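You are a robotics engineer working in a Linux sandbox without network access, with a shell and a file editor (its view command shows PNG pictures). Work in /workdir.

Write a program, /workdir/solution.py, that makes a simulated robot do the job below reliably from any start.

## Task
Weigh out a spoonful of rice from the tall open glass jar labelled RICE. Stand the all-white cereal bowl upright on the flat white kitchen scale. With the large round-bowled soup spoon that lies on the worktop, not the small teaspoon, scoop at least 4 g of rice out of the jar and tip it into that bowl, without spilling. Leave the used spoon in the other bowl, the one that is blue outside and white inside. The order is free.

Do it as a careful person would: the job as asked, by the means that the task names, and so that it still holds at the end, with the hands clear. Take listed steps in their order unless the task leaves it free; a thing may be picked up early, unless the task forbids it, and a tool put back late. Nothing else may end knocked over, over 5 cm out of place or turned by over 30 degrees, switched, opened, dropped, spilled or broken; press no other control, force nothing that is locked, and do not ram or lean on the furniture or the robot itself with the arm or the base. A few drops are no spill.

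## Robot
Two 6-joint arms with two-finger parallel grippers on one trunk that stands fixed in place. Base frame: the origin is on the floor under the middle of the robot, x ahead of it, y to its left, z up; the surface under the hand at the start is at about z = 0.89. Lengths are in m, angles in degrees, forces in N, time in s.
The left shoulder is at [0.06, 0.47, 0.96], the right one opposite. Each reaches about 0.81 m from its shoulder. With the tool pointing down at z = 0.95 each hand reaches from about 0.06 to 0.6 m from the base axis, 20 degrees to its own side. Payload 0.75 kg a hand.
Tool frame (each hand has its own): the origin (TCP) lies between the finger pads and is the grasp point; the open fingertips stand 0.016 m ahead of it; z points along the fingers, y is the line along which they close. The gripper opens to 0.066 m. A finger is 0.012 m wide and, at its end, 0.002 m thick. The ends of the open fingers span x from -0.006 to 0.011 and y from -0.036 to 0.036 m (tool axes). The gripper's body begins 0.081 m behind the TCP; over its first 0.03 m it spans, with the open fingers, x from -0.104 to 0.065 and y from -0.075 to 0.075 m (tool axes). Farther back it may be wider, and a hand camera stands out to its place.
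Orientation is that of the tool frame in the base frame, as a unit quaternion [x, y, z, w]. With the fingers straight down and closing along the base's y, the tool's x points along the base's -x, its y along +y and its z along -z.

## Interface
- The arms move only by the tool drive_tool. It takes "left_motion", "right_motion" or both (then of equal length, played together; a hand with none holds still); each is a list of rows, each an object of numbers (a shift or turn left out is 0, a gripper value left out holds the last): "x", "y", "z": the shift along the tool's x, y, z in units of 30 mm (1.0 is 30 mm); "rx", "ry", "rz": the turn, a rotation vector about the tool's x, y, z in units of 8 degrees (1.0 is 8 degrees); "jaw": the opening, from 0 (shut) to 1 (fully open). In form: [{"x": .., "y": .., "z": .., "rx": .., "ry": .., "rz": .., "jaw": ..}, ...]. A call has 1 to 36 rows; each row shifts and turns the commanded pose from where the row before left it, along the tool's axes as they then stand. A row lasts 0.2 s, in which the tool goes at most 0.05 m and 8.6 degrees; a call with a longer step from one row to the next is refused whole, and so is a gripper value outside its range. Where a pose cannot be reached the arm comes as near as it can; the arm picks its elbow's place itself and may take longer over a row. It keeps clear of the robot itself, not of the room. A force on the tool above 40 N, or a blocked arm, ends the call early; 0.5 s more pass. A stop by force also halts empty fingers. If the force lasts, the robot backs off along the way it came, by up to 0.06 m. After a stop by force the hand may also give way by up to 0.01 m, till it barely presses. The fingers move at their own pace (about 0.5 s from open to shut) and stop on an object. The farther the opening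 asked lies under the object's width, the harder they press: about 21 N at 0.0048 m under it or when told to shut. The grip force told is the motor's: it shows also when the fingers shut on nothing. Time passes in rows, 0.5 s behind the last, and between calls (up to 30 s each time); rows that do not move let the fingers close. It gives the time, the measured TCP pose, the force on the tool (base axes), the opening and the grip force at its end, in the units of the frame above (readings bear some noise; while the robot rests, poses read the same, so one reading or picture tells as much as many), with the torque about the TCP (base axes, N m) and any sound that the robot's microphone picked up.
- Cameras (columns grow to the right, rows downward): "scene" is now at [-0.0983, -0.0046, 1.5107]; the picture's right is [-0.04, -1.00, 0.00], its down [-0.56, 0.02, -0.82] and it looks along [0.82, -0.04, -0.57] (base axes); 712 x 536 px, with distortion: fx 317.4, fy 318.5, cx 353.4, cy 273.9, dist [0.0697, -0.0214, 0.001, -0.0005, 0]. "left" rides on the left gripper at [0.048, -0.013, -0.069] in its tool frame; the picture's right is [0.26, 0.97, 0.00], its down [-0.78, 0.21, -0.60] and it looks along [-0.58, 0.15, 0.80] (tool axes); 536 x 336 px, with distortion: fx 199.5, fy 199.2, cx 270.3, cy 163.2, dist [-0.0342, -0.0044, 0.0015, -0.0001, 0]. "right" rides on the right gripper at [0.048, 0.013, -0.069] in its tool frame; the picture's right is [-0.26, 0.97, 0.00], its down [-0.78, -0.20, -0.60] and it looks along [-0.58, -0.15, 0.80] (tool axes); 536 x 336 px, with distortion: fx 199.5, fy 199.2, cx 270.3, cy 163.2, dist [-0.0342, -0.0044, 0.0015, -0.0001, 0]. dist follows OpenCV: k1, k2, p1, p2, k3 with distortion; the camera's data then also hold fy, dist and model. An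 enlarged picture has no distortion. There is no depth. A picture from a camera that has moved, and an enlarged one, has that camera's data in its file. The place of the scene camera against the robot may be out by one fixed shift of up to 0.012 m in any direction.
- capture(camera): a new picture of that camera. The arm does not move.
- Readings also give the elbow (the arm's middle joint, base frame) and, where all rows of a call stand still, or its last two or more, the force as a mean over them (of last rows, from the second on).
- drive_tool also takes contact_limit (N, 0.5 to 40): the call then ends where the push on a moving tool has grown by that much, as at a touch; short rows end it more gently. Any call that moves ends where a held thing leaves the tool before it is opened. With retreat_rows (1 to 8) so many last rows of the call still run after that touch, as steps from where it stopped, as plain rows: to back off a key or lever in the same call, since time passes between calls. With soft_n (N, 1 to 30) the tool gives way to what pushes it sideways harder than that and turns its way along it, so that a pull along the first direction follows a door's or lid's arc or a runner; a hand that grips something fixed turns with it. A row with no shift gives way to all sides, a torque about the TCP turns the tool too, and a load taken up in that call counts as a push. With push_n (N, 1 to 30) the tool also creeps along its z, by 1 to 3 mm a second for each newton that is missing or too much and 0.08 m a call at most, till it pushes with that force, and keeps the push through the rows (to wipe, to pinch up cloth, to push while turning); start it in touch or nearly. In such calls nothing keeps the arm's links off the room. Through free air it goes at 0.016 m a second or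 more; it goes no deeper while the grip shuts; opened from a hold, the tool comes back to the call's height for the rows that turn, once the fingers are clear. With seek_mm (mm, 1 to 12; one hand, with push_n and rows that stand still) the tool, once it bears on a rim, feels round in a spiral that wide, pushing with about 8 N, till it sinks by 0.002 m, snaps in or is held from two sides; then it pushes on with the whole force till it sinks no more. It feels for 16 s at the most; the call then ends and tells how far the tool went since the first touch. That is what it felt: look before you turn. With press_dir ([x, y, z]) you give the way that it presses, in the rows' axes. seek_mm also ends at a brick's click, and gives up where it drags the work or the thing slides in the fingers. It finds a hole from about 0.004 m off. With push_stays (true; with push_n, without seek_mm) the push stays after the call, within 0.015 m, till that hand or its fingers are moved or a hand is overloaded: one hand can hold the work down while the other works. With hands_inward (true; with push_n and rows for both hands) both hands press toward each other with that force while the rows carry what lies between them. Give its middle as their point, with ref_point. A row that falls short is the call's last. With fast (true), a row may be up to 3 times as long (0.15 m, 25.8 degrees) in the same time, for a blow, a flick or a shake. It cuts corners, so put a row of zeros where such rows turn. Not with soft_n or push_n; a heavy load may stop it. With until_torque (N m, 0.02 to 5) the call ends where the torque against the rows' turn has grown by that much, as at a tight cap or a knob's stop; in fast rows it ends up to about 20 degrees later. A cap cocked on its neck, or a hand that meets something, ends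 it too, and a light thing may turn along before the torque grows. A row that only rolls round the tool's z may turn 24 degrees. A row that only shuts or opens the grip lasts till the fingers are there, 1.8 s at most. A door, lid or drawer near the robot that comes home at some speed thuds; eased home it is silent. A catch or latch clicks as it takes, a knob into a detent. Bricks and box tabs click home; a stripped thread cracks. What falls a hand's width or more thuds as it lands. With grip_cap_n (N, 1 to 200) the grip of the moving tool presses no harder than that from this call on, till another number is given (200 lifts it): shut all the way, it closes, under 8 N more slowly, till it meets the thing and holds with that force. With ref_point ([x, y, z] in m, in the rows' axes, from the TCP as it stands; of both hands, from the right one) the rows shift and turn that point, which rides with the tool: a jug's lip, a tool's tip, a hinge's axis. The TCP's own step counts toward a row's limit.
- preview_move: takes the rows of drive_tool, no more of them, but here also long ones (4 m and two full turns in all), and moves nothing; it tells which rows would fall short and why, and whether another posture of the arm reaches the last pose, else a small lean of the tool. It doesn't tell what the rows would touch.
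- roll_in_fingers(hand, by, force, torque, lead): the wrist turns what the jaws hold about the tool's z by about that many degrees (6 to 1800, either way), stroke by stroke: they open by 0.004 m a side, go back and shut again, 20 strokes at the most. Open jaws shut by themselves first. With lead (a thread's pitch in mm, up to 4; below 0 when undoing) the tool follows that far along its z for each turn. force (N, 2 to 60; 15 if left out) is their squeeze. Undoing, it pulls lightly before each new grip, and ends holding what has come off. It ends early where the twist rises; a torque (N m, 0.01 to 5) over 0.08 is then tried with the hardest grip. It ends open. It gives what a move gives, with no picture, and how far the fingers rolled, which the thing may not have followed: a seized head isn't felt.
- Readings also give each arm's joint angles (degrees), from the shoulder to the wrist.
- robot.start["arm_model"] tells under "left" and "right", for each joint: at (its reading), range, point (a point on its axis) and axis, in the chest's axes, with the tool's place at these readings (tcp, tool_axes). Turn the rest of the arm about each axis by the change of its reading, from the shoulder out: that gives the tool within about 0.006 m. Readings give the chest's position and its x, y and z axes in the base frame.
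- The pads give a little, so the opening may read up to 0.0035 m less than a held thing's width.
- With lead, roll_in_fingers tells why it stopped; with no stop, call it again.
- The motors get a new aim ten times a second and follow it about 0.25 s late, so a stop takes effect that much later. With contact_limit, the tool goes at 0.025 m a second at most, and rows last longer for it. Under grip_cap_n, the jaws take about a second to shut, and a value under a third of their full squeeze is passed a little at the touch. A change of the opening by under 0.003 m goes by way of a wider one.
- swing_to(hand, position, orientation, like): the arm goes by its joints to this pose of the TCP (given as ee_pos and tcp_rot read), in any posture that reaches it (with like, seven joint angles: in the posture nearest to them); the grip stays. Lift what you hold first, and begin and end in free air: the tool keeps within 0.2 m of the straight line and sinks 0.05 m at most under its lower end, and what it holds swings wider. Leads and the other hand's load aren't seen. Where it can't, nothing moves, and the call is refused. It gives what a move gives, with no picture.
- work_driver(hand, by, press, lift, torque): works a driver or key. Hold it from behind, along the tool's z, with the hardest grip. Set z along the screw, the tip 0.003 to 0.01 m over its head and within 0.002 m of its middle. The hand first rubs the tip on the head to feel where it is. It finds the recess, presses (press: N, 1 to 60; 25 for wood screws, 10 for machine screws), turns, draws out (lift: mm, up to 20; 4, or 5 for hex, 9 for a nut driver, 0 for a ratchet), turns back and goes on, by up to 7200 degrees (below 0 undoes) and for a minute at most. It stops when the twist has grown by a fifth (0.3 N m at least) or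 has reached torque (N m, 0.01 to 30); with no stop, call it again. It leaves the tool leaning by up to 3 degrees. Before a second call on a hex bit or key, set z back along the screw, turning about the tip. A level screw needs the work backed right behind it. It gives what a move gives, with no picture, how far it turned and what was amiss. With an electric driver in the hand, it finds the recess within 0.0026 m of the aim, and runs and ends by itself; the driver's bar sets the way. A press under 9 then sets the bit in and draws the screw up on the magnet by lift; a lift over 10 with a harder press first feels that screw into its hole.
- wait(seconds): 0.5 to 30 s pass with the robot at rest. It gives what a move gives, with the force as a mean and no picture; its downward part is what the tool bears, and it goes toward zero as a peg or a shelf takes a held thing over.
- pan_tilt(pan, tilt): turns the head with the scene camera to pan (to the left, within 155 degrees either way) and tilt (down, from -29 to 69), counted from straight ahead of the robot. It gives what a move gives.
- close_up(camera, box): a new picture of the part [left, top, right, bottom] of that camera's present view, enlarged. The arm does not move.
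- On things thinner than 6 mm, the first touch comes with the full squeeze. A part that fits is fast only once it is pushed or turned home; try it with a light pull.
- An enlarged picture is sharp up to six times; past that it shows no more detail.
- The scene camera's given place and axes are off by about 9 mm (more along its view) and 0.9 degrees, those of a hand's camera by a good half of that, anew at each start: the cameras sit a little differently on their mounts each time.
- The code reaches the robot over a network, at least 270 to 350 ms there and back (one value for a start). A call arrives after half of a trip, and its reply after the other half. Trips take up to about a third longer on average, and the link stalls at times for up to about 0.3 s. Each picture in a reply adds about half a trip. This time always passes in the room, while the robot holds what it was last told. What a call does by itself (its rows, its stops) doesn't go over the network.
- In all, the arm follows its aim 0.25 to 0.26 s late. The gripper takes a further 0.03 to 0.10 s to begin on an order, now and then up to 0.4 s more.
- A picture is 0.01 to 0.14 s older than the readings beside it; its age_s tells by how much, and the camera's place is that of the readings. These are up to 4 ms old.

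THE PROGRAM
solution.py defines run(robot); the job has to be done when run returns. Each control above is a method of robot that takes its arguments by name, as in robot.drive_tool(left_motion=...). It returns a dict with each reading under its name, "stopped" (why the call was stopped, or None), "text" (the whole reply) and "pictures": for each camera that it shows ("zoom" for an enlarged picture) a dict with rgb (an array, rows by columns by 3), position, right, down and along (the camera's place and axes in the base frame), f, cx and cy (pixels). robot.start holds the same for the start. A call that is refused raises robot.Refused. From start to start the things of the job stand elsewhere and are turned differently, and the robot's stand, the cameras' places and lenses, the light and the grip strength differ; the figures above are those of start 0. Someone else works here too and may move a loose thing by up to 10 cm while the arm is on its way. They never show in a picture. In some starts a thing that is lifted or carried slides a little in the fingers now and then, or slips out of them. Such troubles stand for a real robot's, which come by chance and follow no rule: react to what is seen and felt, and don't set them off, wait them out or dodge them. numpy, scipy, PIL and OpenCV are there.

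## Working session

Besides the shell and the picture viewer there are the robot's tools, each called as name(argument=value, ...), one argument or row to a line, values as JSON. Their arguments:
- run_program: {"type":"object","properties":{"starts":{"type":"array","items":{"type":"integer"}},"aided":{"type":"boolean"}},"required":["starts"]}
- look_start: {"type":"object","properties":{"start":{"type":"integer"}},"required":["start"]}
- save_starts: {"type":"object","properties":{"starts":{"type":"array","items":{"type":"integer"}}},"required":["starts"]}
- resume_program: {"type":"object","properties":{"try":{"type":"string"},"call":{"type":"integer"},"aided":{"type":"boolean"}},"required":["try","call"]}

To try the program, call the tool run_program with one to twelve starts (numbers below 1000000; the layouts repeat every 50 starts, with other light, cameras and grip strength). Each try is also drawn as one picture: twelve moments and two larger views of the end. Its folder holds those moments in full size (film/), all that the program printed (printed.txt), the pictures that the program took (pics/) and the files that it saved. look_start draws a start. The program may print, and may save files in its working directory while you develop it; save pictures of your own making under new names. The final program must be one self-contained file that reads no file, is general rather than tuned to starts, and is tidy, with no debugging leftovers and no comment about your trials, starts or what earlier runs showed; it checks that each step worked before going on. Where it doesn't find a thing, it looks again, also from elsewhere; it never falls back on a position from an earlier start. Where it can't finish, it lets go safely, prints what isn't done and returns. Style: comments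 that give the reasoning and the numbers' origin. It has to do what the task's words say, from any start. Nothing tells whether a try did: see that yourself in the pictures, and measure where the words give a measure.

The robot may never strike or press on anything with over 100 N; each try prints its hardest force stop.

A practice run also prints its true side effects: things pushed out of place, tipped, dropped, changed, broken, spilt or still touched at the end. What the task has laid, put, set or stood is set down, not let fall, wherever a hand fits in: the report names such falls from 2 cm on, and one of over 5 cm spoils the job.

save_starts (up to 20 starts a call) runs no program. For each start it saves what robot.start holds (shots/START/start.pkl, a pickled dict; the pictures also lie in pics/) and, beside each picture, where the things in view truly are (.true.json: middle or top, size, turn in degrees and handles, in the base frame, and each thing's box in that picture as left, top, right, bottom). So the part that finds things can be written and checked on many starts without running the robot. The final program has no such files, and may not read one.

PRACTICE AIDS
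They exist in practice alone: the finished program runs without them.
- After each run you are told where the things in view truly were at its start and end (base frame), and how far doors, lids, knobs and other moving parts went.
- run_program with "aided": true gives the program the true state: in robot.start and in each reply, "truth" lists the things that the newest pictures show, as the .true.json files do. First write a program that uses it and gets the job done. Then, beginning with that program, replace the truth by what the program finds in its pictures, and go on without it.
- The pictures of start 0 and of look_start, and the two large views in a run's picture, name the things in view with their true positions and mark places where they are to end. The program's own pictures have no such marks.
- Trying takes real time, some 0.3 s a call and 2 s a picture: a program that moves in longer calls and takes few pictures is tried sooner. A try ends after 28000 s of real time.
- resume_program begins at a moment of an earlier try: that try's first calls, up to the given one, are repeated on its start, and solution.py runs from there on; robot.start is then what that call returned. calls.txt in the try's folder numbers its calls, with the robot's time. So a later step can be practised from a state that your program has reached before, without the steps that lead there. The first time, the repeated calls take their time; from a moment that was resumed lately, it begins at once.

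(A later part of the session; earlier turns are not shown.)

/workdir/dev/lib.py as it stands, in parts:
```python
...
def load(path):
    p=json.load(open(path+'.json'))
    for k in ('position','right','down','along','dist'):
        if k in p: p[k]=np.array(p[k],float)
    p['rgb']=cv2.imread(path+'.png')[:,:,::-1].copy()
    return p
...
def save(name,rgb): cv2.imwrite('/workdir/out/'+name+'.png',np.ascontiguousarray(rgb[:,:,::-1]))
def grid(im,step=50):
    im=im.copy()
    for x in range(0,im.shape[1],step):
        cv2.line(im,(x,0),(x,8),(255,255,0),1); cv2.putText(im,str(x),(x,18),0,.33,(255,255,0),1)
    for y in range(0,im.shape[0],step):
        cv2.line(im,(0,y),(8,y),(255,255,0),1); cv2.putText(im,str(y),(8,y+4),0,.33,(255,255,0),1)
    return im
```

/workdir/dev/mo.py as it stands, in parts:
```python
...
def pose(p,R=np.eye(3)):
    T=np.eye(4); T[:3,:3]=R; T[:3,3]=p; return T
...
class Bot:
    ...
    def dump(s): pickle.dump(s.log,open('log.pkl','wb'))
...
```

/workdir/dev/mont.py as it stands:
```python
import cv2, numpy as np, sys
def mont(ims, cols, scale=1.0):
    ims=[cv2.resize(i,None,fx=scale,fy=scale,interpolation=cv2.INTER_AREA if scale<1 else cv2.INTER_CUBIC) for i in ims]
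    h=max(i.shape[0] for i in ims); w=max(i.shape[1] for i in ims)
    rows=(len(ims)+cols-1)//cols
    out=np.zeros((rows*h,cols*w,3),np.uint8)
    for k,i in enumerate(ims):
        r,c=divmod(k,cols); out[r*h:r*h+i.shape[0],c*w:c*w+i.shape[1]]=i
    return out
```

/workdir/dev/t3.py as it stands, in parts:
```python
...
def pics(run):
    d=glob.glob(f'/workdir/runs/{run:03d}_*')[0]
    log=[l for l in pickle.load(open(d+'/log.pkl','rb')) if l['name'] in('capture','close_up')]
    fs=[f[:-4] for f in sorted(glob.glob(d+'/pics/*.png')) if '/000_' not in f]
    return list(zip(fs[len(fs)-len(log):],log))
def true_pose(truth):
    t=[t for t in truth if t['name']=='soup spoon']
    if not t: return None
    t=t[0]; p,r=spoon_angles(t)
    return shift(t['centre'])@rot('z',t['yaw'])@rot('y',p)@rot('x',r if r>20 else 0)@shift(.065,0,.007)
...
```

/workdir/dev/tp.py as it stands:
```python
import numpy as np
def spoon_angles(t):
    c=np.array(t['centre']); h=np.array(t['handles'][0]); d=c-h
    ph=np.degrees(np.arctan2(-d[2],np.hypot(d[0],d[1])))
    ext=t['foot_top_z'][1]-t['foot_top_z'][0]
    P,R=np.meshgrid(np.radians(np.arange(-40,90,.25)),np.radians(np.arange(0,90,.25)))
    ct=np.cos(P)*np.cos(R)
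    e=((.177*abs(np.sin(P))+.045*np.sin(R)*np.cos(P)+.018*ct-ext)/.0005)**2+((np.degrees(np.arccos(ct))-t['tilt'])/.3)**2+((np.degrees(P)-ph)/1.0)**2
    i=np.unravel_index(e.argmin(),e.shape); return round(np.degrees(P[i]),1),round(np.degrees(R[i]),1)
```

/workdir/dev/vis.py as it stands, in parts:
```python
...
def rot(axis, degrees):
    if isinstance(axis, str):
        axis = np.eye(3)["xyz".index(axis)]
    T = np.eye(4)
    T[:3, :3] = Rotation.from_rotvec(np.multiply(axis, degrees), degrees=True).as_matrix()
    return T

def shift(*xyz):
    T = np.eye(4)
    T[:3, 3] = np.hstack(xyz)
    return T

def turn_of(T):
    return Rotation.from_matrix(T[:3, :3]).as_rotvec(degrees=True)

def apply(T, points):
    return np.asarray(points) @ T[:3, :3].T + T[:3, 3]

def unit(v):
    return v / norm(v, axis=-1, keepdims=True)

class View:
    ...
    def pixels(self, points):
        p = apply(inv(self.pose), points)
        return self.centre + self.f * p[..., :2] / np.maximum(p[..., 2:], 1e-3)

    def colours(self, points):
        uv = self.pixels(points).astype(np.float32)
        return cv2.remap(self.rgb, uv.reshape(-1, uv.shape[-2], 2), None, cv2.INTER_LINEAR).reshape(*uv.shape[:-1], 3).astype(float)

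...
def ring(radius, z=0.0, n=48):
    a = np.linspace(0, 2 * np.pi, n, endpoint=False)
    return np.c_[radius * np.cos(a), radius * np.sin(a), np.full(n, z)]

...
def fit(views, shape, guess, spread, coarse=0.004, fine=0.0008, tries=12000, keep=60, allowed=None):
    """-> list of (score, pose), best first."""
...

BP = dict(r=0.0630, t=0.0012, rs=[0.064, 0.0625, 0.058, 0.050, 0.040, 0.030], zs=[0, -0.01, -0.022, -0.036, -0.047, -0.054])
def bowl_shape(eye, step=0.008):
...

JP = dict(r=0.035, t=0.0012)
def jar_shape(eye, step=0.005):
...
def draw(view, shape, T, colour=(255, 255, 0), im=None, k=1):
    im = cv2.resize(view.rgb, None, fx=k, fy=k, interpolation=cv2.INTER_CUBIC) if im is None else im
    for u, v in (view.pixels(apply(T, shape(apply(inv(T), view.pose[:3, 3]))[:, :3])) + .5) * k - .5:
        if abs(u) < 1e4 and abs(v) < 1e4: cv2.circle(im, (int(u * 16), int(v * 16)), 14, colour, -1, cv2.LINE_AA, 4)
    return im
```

View /workdir/out/a.png

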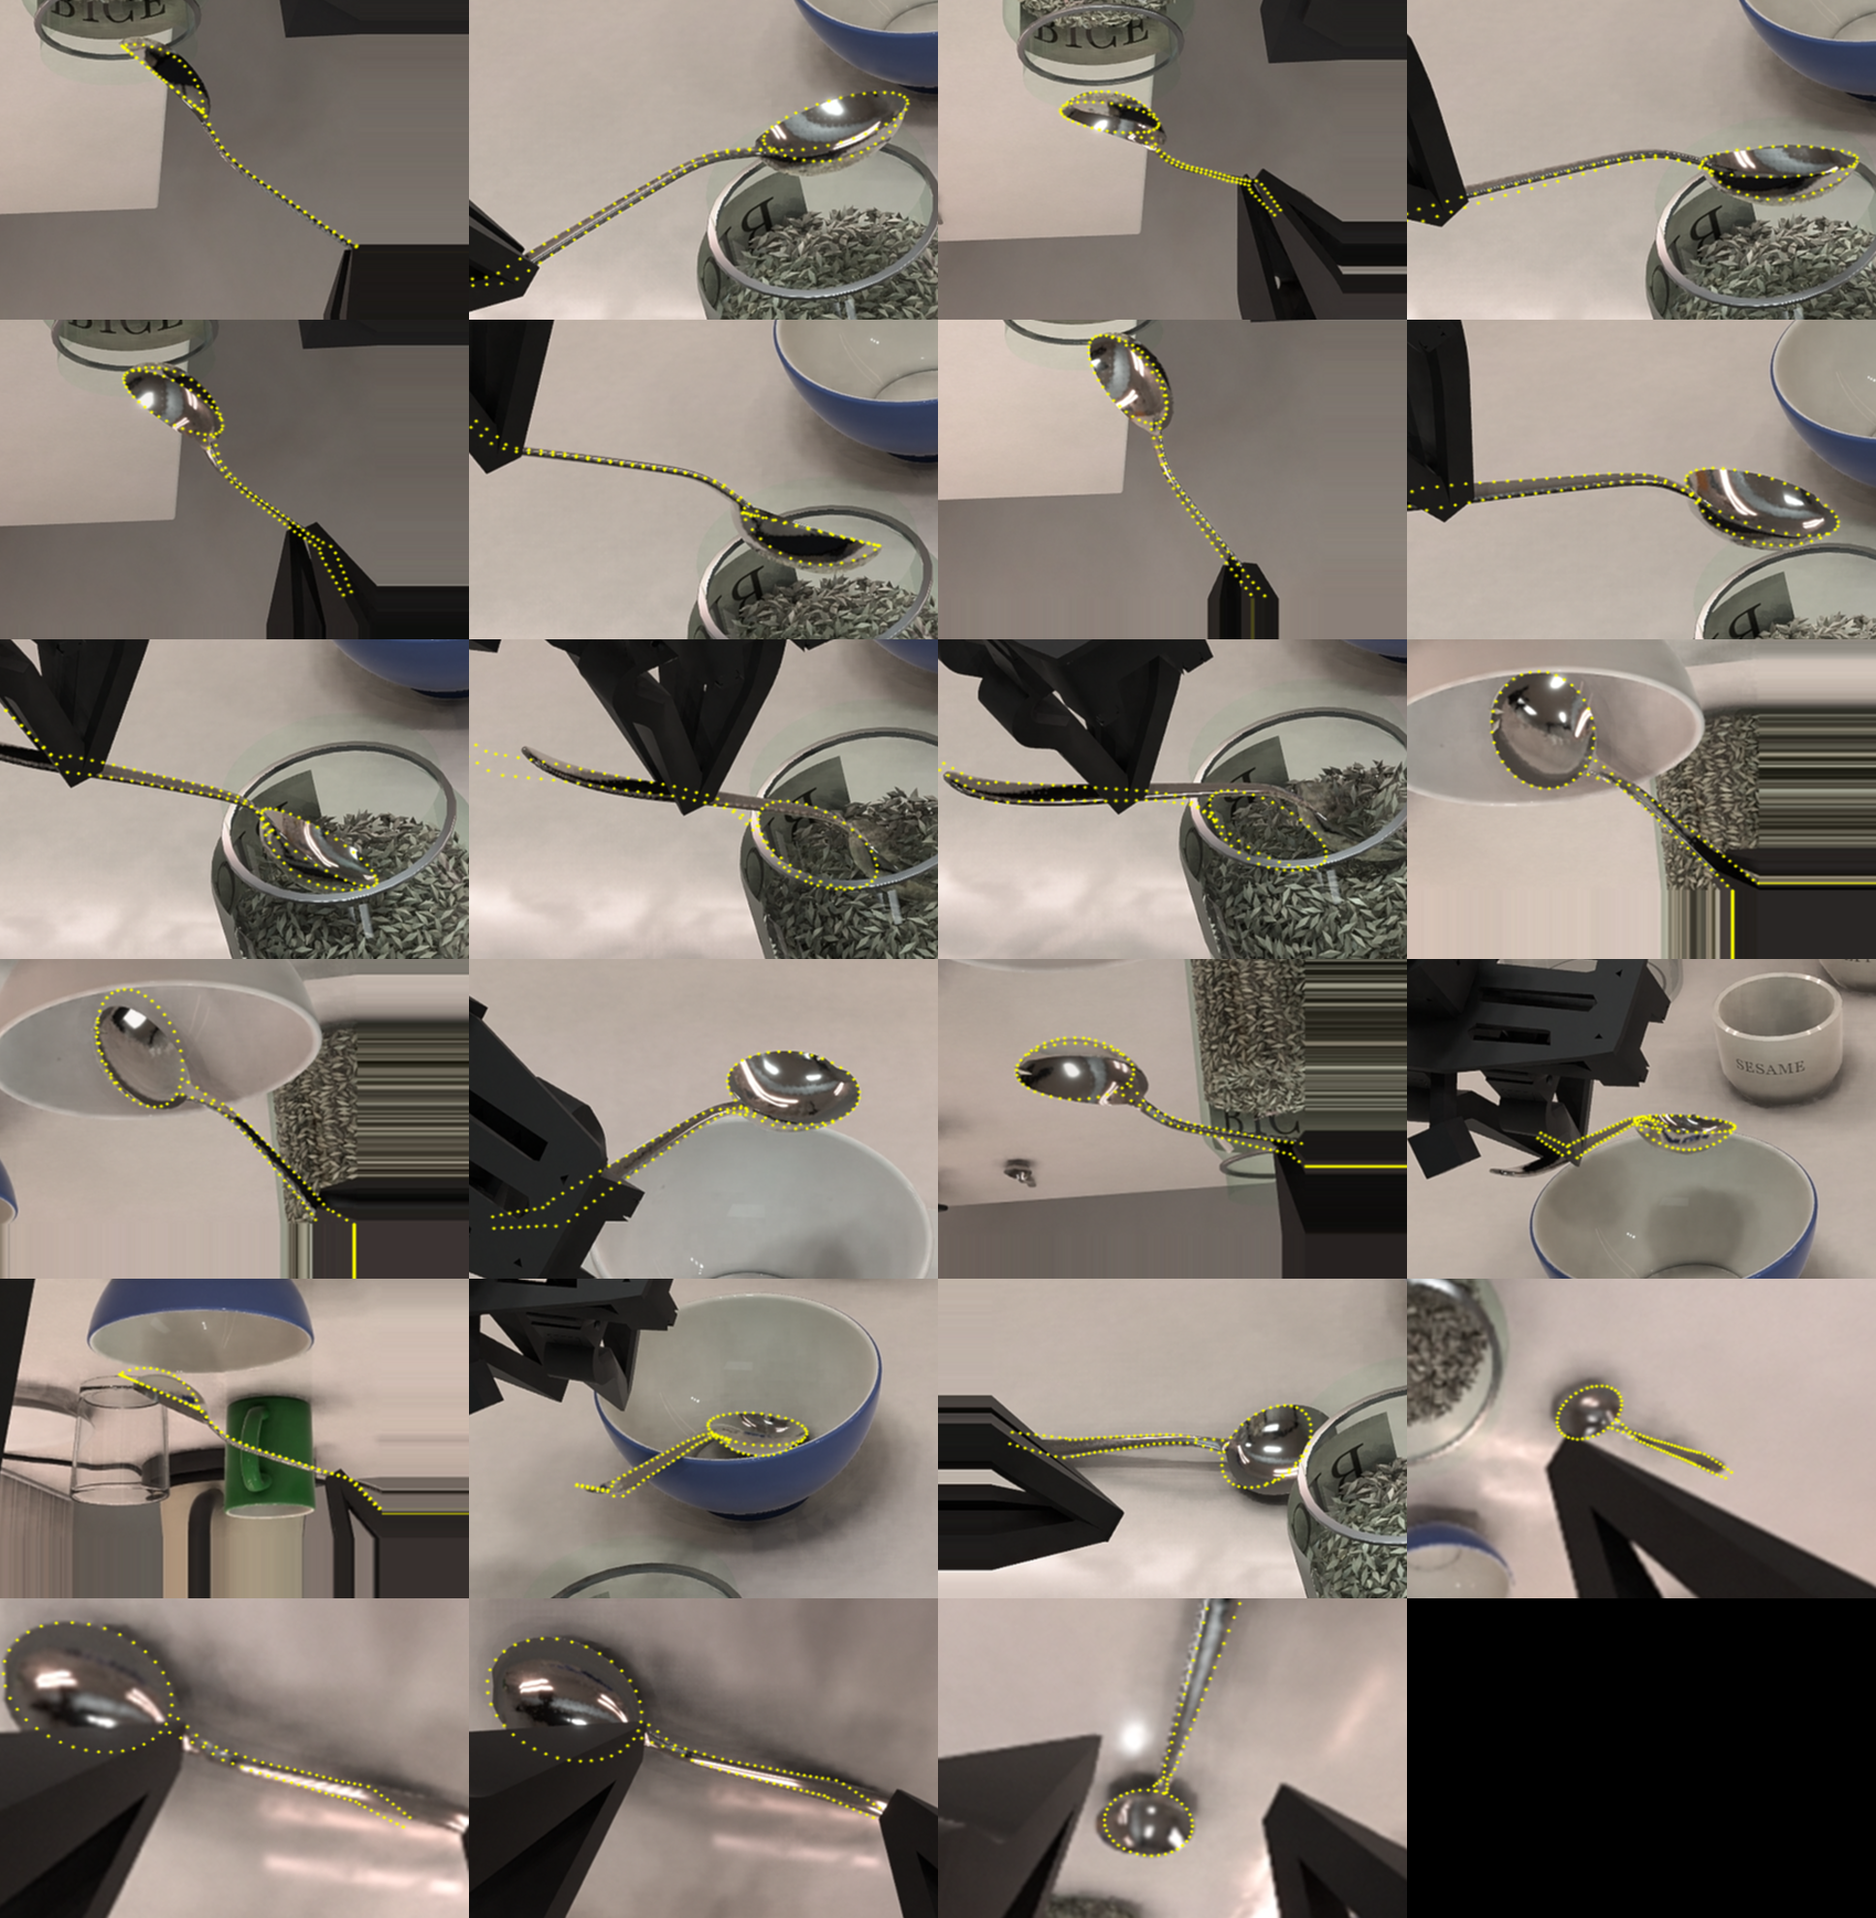

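```bash
cd /workdir/dev; cat > t5.py <<'E'
from t3 import *
from scipy.optimize import least_squares
from lib import grid
R15=dict((int(f.split('/')[-1][:3]),(f,l)) for f,l in pics(15))
R12=dict((int(f.split('/')[-1][:3]),(f,l)) for f,l in pics(12))
R14=dict((int(f.split('/')[-1][:3]),(f,l)) for f,l in pics(14))
W=shift(.437,-.01,.970);B=shift(.603,.221,.952);J=shift(.346,.192,1.048)
ims=[]
def calib(items,sp):
    obs=[]
    for (f,l),shape,T in items:
        v=View(load(f)); res=fit([v],shape,T,[sp]*3+[6,6,0]); s,F=res[0]; print(f[-12:],round(s,2),F[:3,3]-T[:3,3],turn_of(F))
        obs.append((T[:3,3],F)); im=draw(v,shape,F); u,w=v.pixels(F[:3,3]); ims.append(cv2.getRectSubPix(im,(400,300),(float(u),float(w))))
    eye=v.pose[:3,3]
    def fix(x): return shift(eye+x[:3])@rot(x[3:],1)@shift(-eye)
    def r(x):
        o=[x/np.r_[[.01]*3,[4]*3]]
        for X,F in obs:
            e=apply(fix(x),F[:3,3])-X; d=unit(X-eye); o.append((e-.85*d*(e@d))/.0005); o.append((fix(x)@F)[:2,2]/.02)
        return np.hstack(o)
    q=least_squares(r,np.zeros(6)); print(q.x,[apply(fix(q.x),F[:3,3])-X for X,F in obs]); return fix(q.x)
fs=calib([(R15[103],jar_shape,J),(R15[103],bowl_shape,B),(R15[112],bowl_shape,W)],.025)
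fr=calib([(R15[104],jar_shape,J),(R15[113],bowl_shape,B),(R15[124],bowl_shape,W)],.05)
save('a',mont(ims,3,1.5))
pickle.dump((fs,fr),open('/workdir/out/fix.pkl','wb'))
def plane(v,T,side):
    res=.0002; a=np.arange(-.16,.035,res); b=np.arange(.03,-.03,-res); A,Bb=np.meshgrid(a,b)
    X=np.dstack([A,0*A,Bb] if side else [A,Bb,0*A-.001])
    im=np.uint8(v.colours(apply(T,X)))
    for x in np.arange(-.16,.035,.01): cv2.line(im,(int((x+.16)/res),0),(int((x+.16)/res),300 if abs(x)<1e-6 else 10),(255,255,0),1)
    for y in np.arange(-.03,.03,.01): cv2.line(im,(0,int((.03-y)/res)),(975 if abs(y)<1e-6 else 10,int((.03-y)/res)),(255,255,0),1)
    return im
out=[]
for (f,l),F,side,sg in ((R12[61],fs,1,-1),(R12[56],fs,1,-1),(R14[80],fs,1,1),(R15[142],fr,1,1),(R15[113],fr,1,1),(R15[124],fr,0,1),(R15[130],fs,0,1),(R15[103],fs,0,1)):
    v=View(load(f)); v.pose=F@v.read; T=true_pose(l['r']['truth'])
    if sg<0:
        t=[t for t in l['r']['truth'] if t['name']=='soup spoon'][0]; p,r=spoon_angles(t)
        T=shift(t['centre'])@rot('z',t['yaw'])@rot('y',p)@rot('x',-r)@shift(.065,0,.007)
    out.append(plane(v,T,side))
save('b',mont(out,2))
E
python3 t5.py
```

```text
ics/103_zoom 0.91 [-0.0249 -0.0168  0.0105] [-1.0098 -0.7408  0.    ]
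ics/103_zoom 0.75 [-0.0228 -0.017   0.0168] [-0.6141  0.4052  0.    ]
ics/112_zoom 0.73 [-0.0202 -0.0131  0.0218] [-1.1918  1.1906  0.    ]
[ 0.0294  0.0018  0.0002  2.1503  1.6446 -0.6294] [array([-0.0062, -0.0033,  0.005 ]), array([-0.0063, -0.0028,  0.0049]), array([-0.0057,  0.0021,  0.0062])]
ics/104_zoom 0.85 [-0.0291 -0.0238  0.0011] [ 0.7367 -1.4427  0.    ]
ics/113_zoom 0.59 [-0.0356  0.0047  0.0227] [ 1.5943 -1.6154  0.    ]
ics/124_zoom 0.67 [-0.0202  0.002   0.012 ] [ 0.1027 -1.5909  0.    ]
[ 0.0082 -0.0096 -0.0122  0.7296  4.6346 -3.1964] [array([ 0.0051, -0.0279,  0.0028]), array([-0.0053, -0.0122,  0.005 ]), array([-0.0017, -0.0063,  0.004 ])]
```

View /workdir/out/a.png

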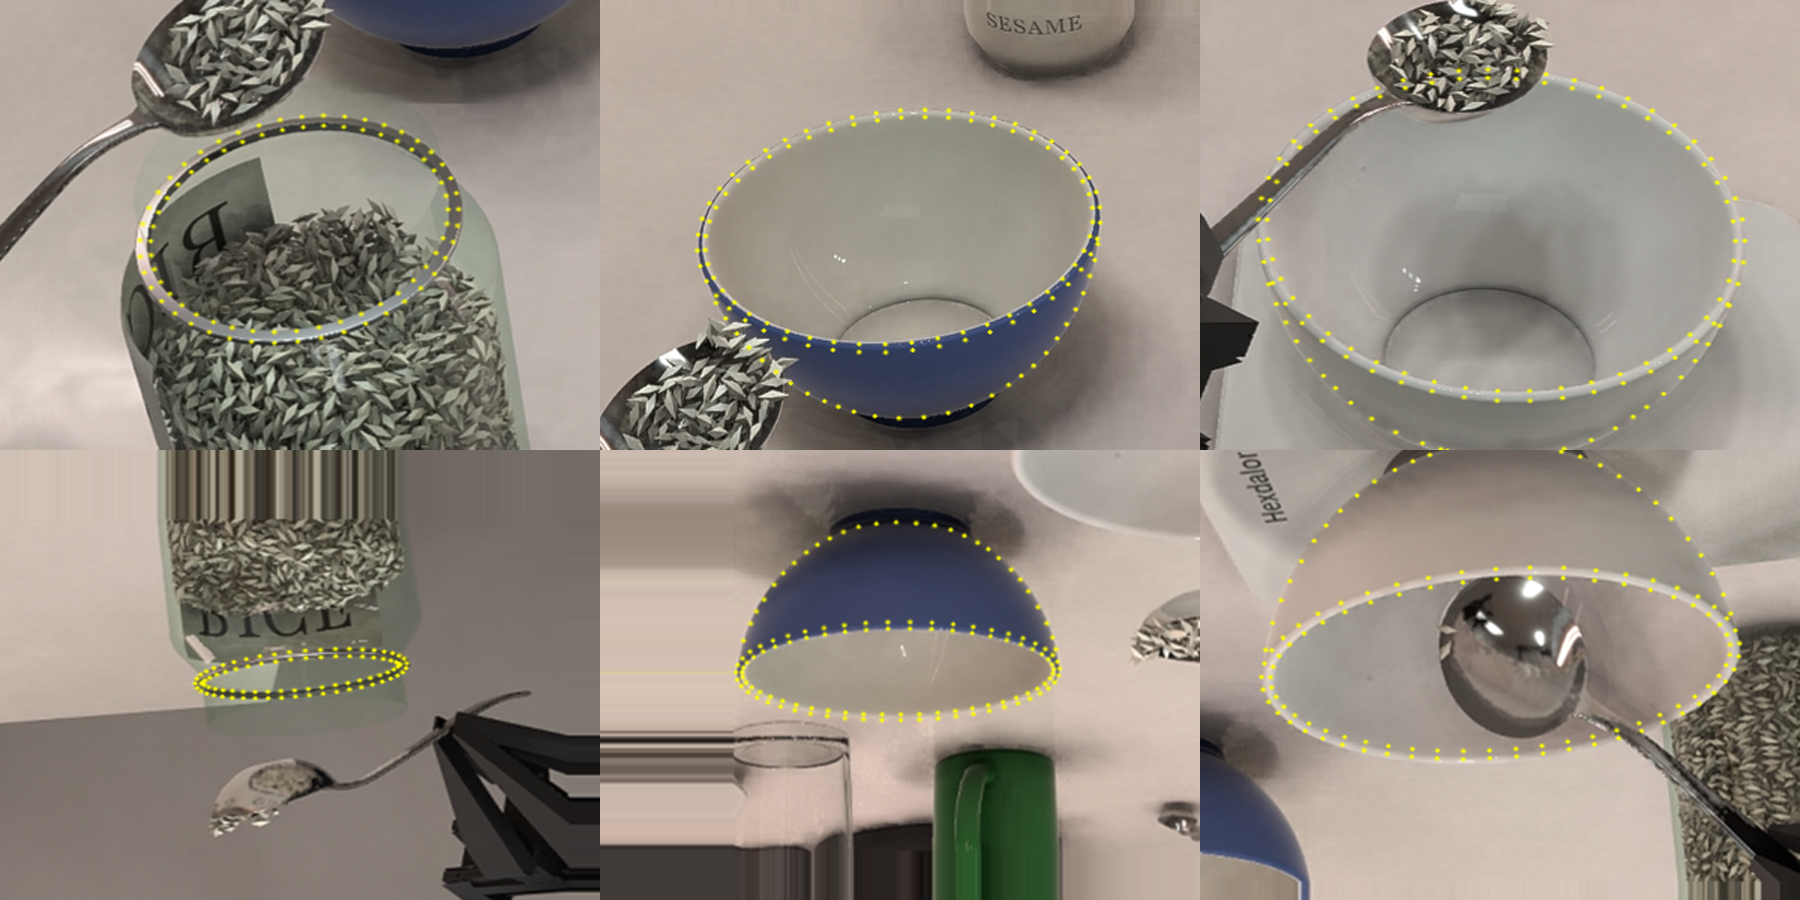

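View /workdir/out/b.png

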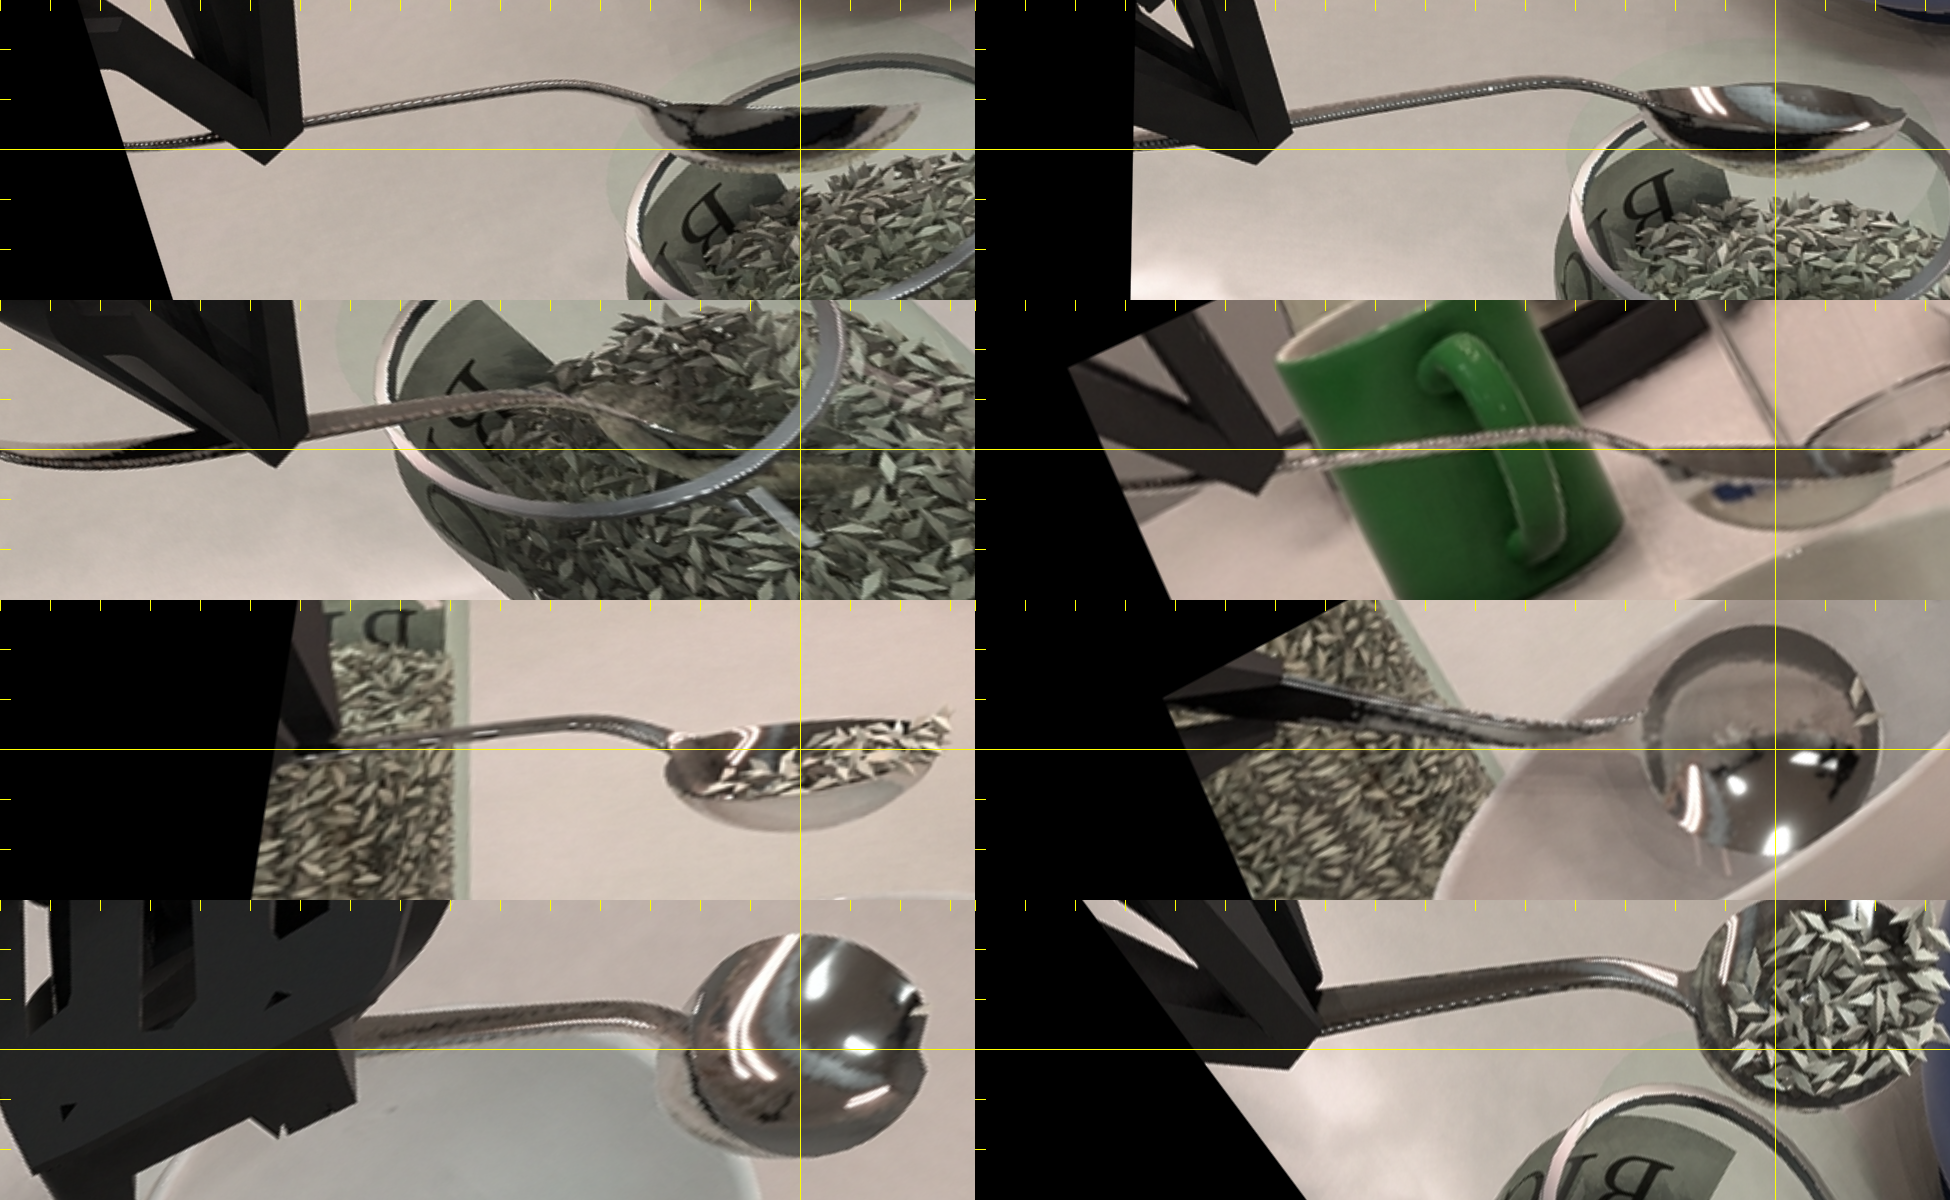

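```bash
cd /workdir/dev; cat > t6.py <<'E'
from t3 import *
from lib import grid
ims=[]
for n,box in (('015_start4/pics/104_zoom',(220,0,460,180)),('015_start4/pics/131_zoom',(356,120,536,300)),('014_start4/pics/095_zoom',(190,40,430,220)),('014_start4/pics/081_zoom',(190,40,430,220)),('008_start4/pics/058_zoom',(330,260,650,500)),('014_start4/pics/084_zoom',(230,170,550,410))):
    im=load('/workdir/runs/'+n)['rgb'][box[1]:box[3],box[0]:box[2]].astype(np.float32)
    im=cv2.GaussianBlur(im,(0,0),.7); g=im.mean(2,keepdims=True)
    ch=(im[...,1]-im[...,0])/(g[...,0]+10)
    a=np.uint8(np.clip(128+(ch-np.median(ch))*1800,0,255))
    k=480/im.shape[0]
    ims+=[cv2.resize(np.uint8(im),None,fx=k,fy=k,interpolation=cv2.INTER_CUBIC),grid(cv2.resize(np.dstack([a]*3),None,fx=k,fy=k,interpolation=cv2.INTER_CUBIC))]
save('a',mont(ims,4,.78))
E
python3 t6.py
```

```text
(no output)
```

View /workdir/out/a.png

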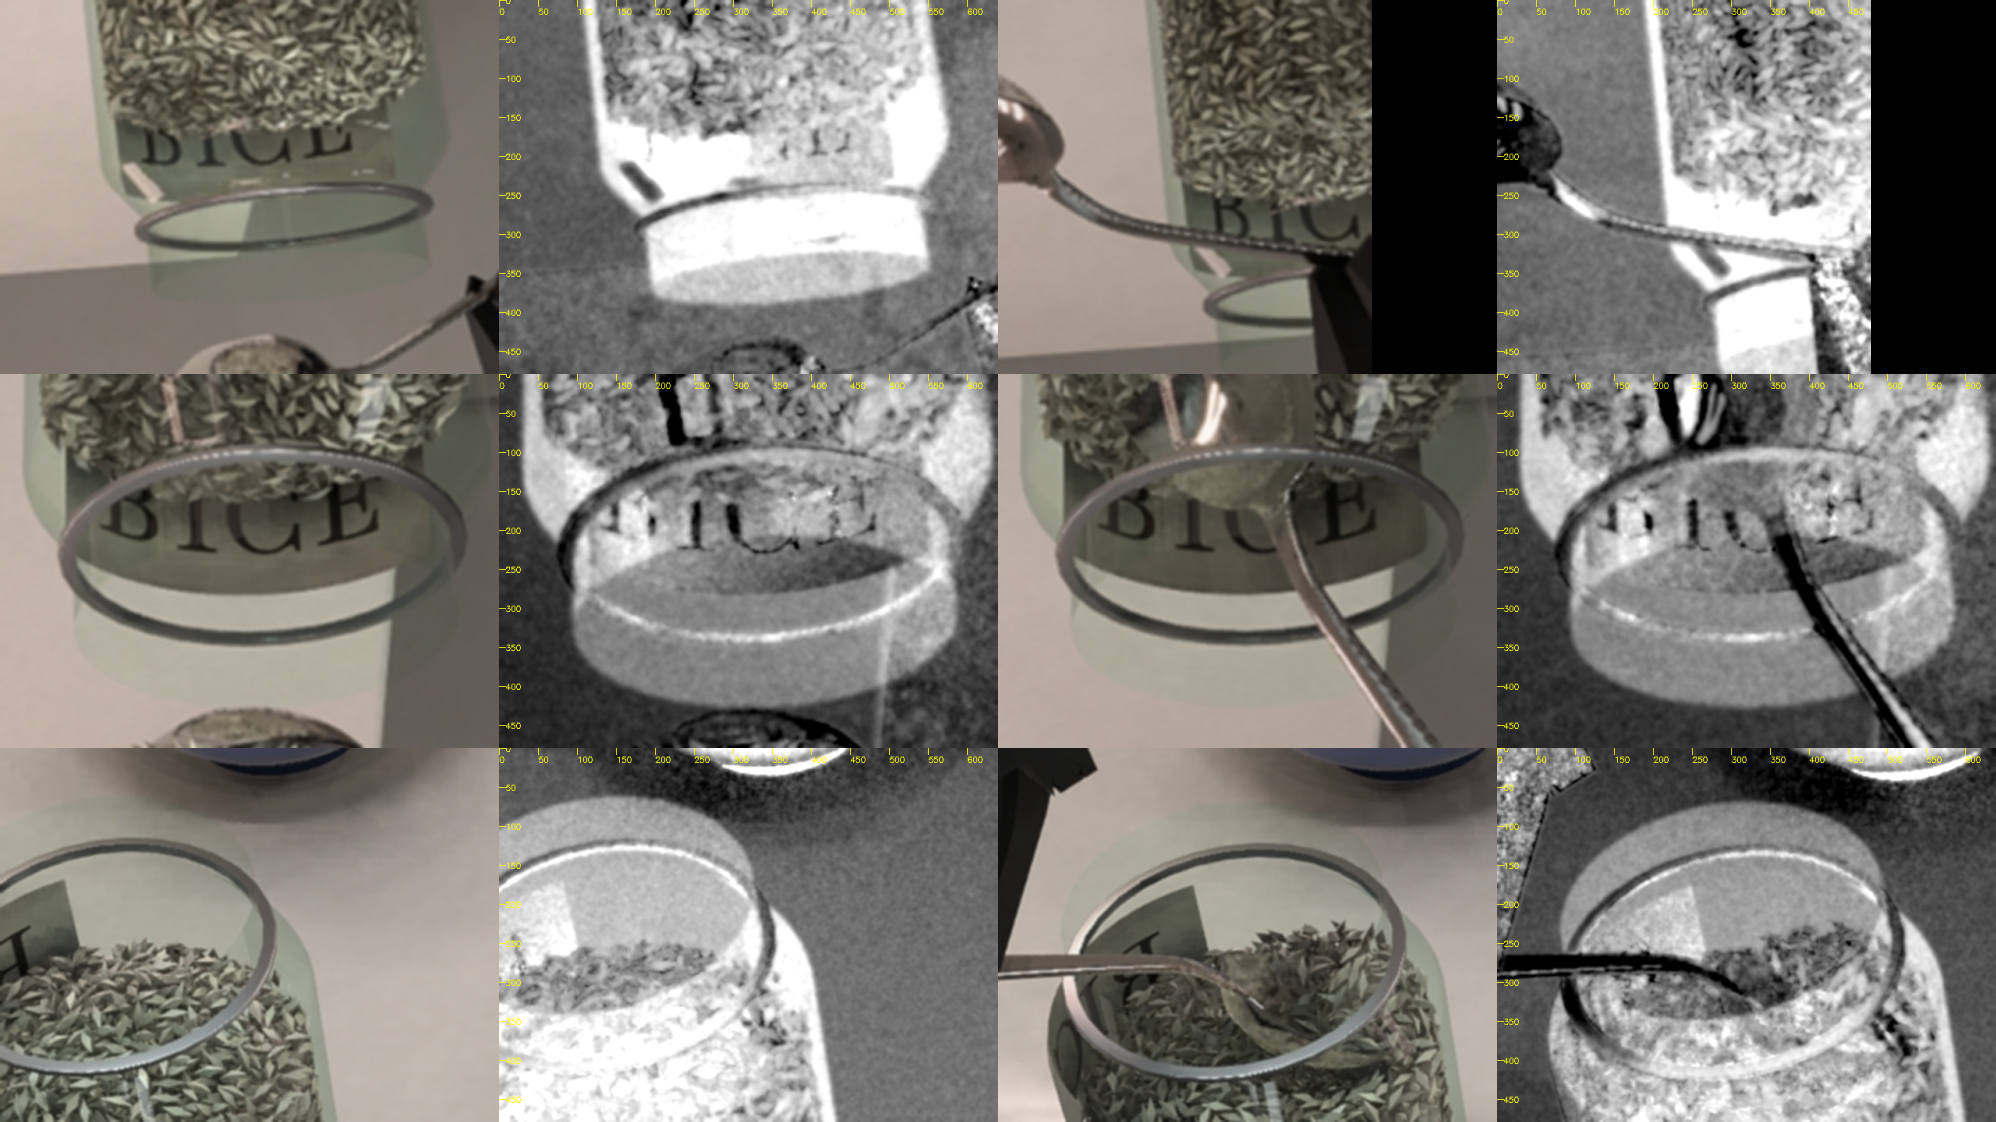

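```bash
cd /workdir/dev; sed -i 's/JP = dict(r=0.035, t=0.0012)/JP = dict(r=0.038, t=0.0012)/; s/BP = dict(r=0.0630, t=0.0012, rs=\[0.064, 0.0625, 0.058, 0.050, 0.040, 0.030\]/BP = dict(r=0.0636, t=0.0011, rs=[0.0646, 0.0630, 0.0586, 0.0505, 0.040, 0.030]/' vis.py
sed -i 's/J=shift(.346,.192,1.048)/J=shift(.346,.192,1.0325)/; s/W=shift(.437,-.01,.970);B=shift(.603,.221,.952)/W=shift(.437,-.01,.969);B=shift(.603,.221,.951)/; s/,\.025)$/,.035)/' t5.py
cat >> t5.py <<'E'
R8=dict((int(f.split('/')[-1][:3]),(f,l)) for f,l in pics(8))
ims=[]
for f,F in ((R15[104][0],fr),(R15[131][0],fr),(R8[58][0],fs)):
    v=View(load(f)); v.pose=F@v.read; k=3
    im=cv2.resize(v.rgb,None,fx=k,fy=k,interpolation=cv2.INTER_CUBIC)
    for r,z,c in ((.0365,1.048,(255,0,0)),(.038,1.0325,(0,255,0)),(.042,1.01,(255,255,0)),(.042,1.0,(0,255,255)),(.042,.99,(255,0,255))):
        for u,w in (v.pixels(ring(r,z)+[.346,.192,0])+.5)*k: cv2.circle(im,(int(u),int(w)),2,c,-1)
    u,w=v.pixels(np.array([.346,.192,1.01]))*k
    ims.append(cv2.getRectSubPix(im,(660,700),(float(u),float(w))))
save('a',mont(ims,3))
E
python3 t5.py
```

```text
ics/103_zoom 0.93 [ 0.006  -0.0048 -0.0053] [-2.0838  0.0605  0.    ]
ics/103_zoom 0.73 [-0.0185 -0.0158  0.0146] [-0.6692  0.696   0.    ]
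ics/112_zoom 0.72 [-0.015  -0.0133  0.0176] [-1.8282  1.2446  0.    ]
[ 0.008  -0.0008 -0.0169  1.2199 -0.3447  0.2882] [array([ 0.0158,  0.0066, -0.0155]), array([-0.0084, -0.002 ,  0.0062]), array([-0.0038, -0.0007,  0.0034])]
ics/104_zoom 0.78 [-0.0366  0.0261  0.0075] [ 0.5583 -1.517   0.    ]
ics/113_zoom 0.58 [-0.0343  0.0102  0.0221] [ 1.4201 -1.5727  0.    ]
ics/124_zoom 0.65 [-0.0197  0.0047  0.0117] [ 0.1355 -1.3043  0.    ]
[ 0.0009 -0.0042  0.0002 -1.2324  1.6842 -3.151 ] [array([-0.0027,  0.0234, -0.0043]), array([-0.0022, -0.0083,  0.0025]), array([ 0.0001, -0.0048,  0.0018])]
```

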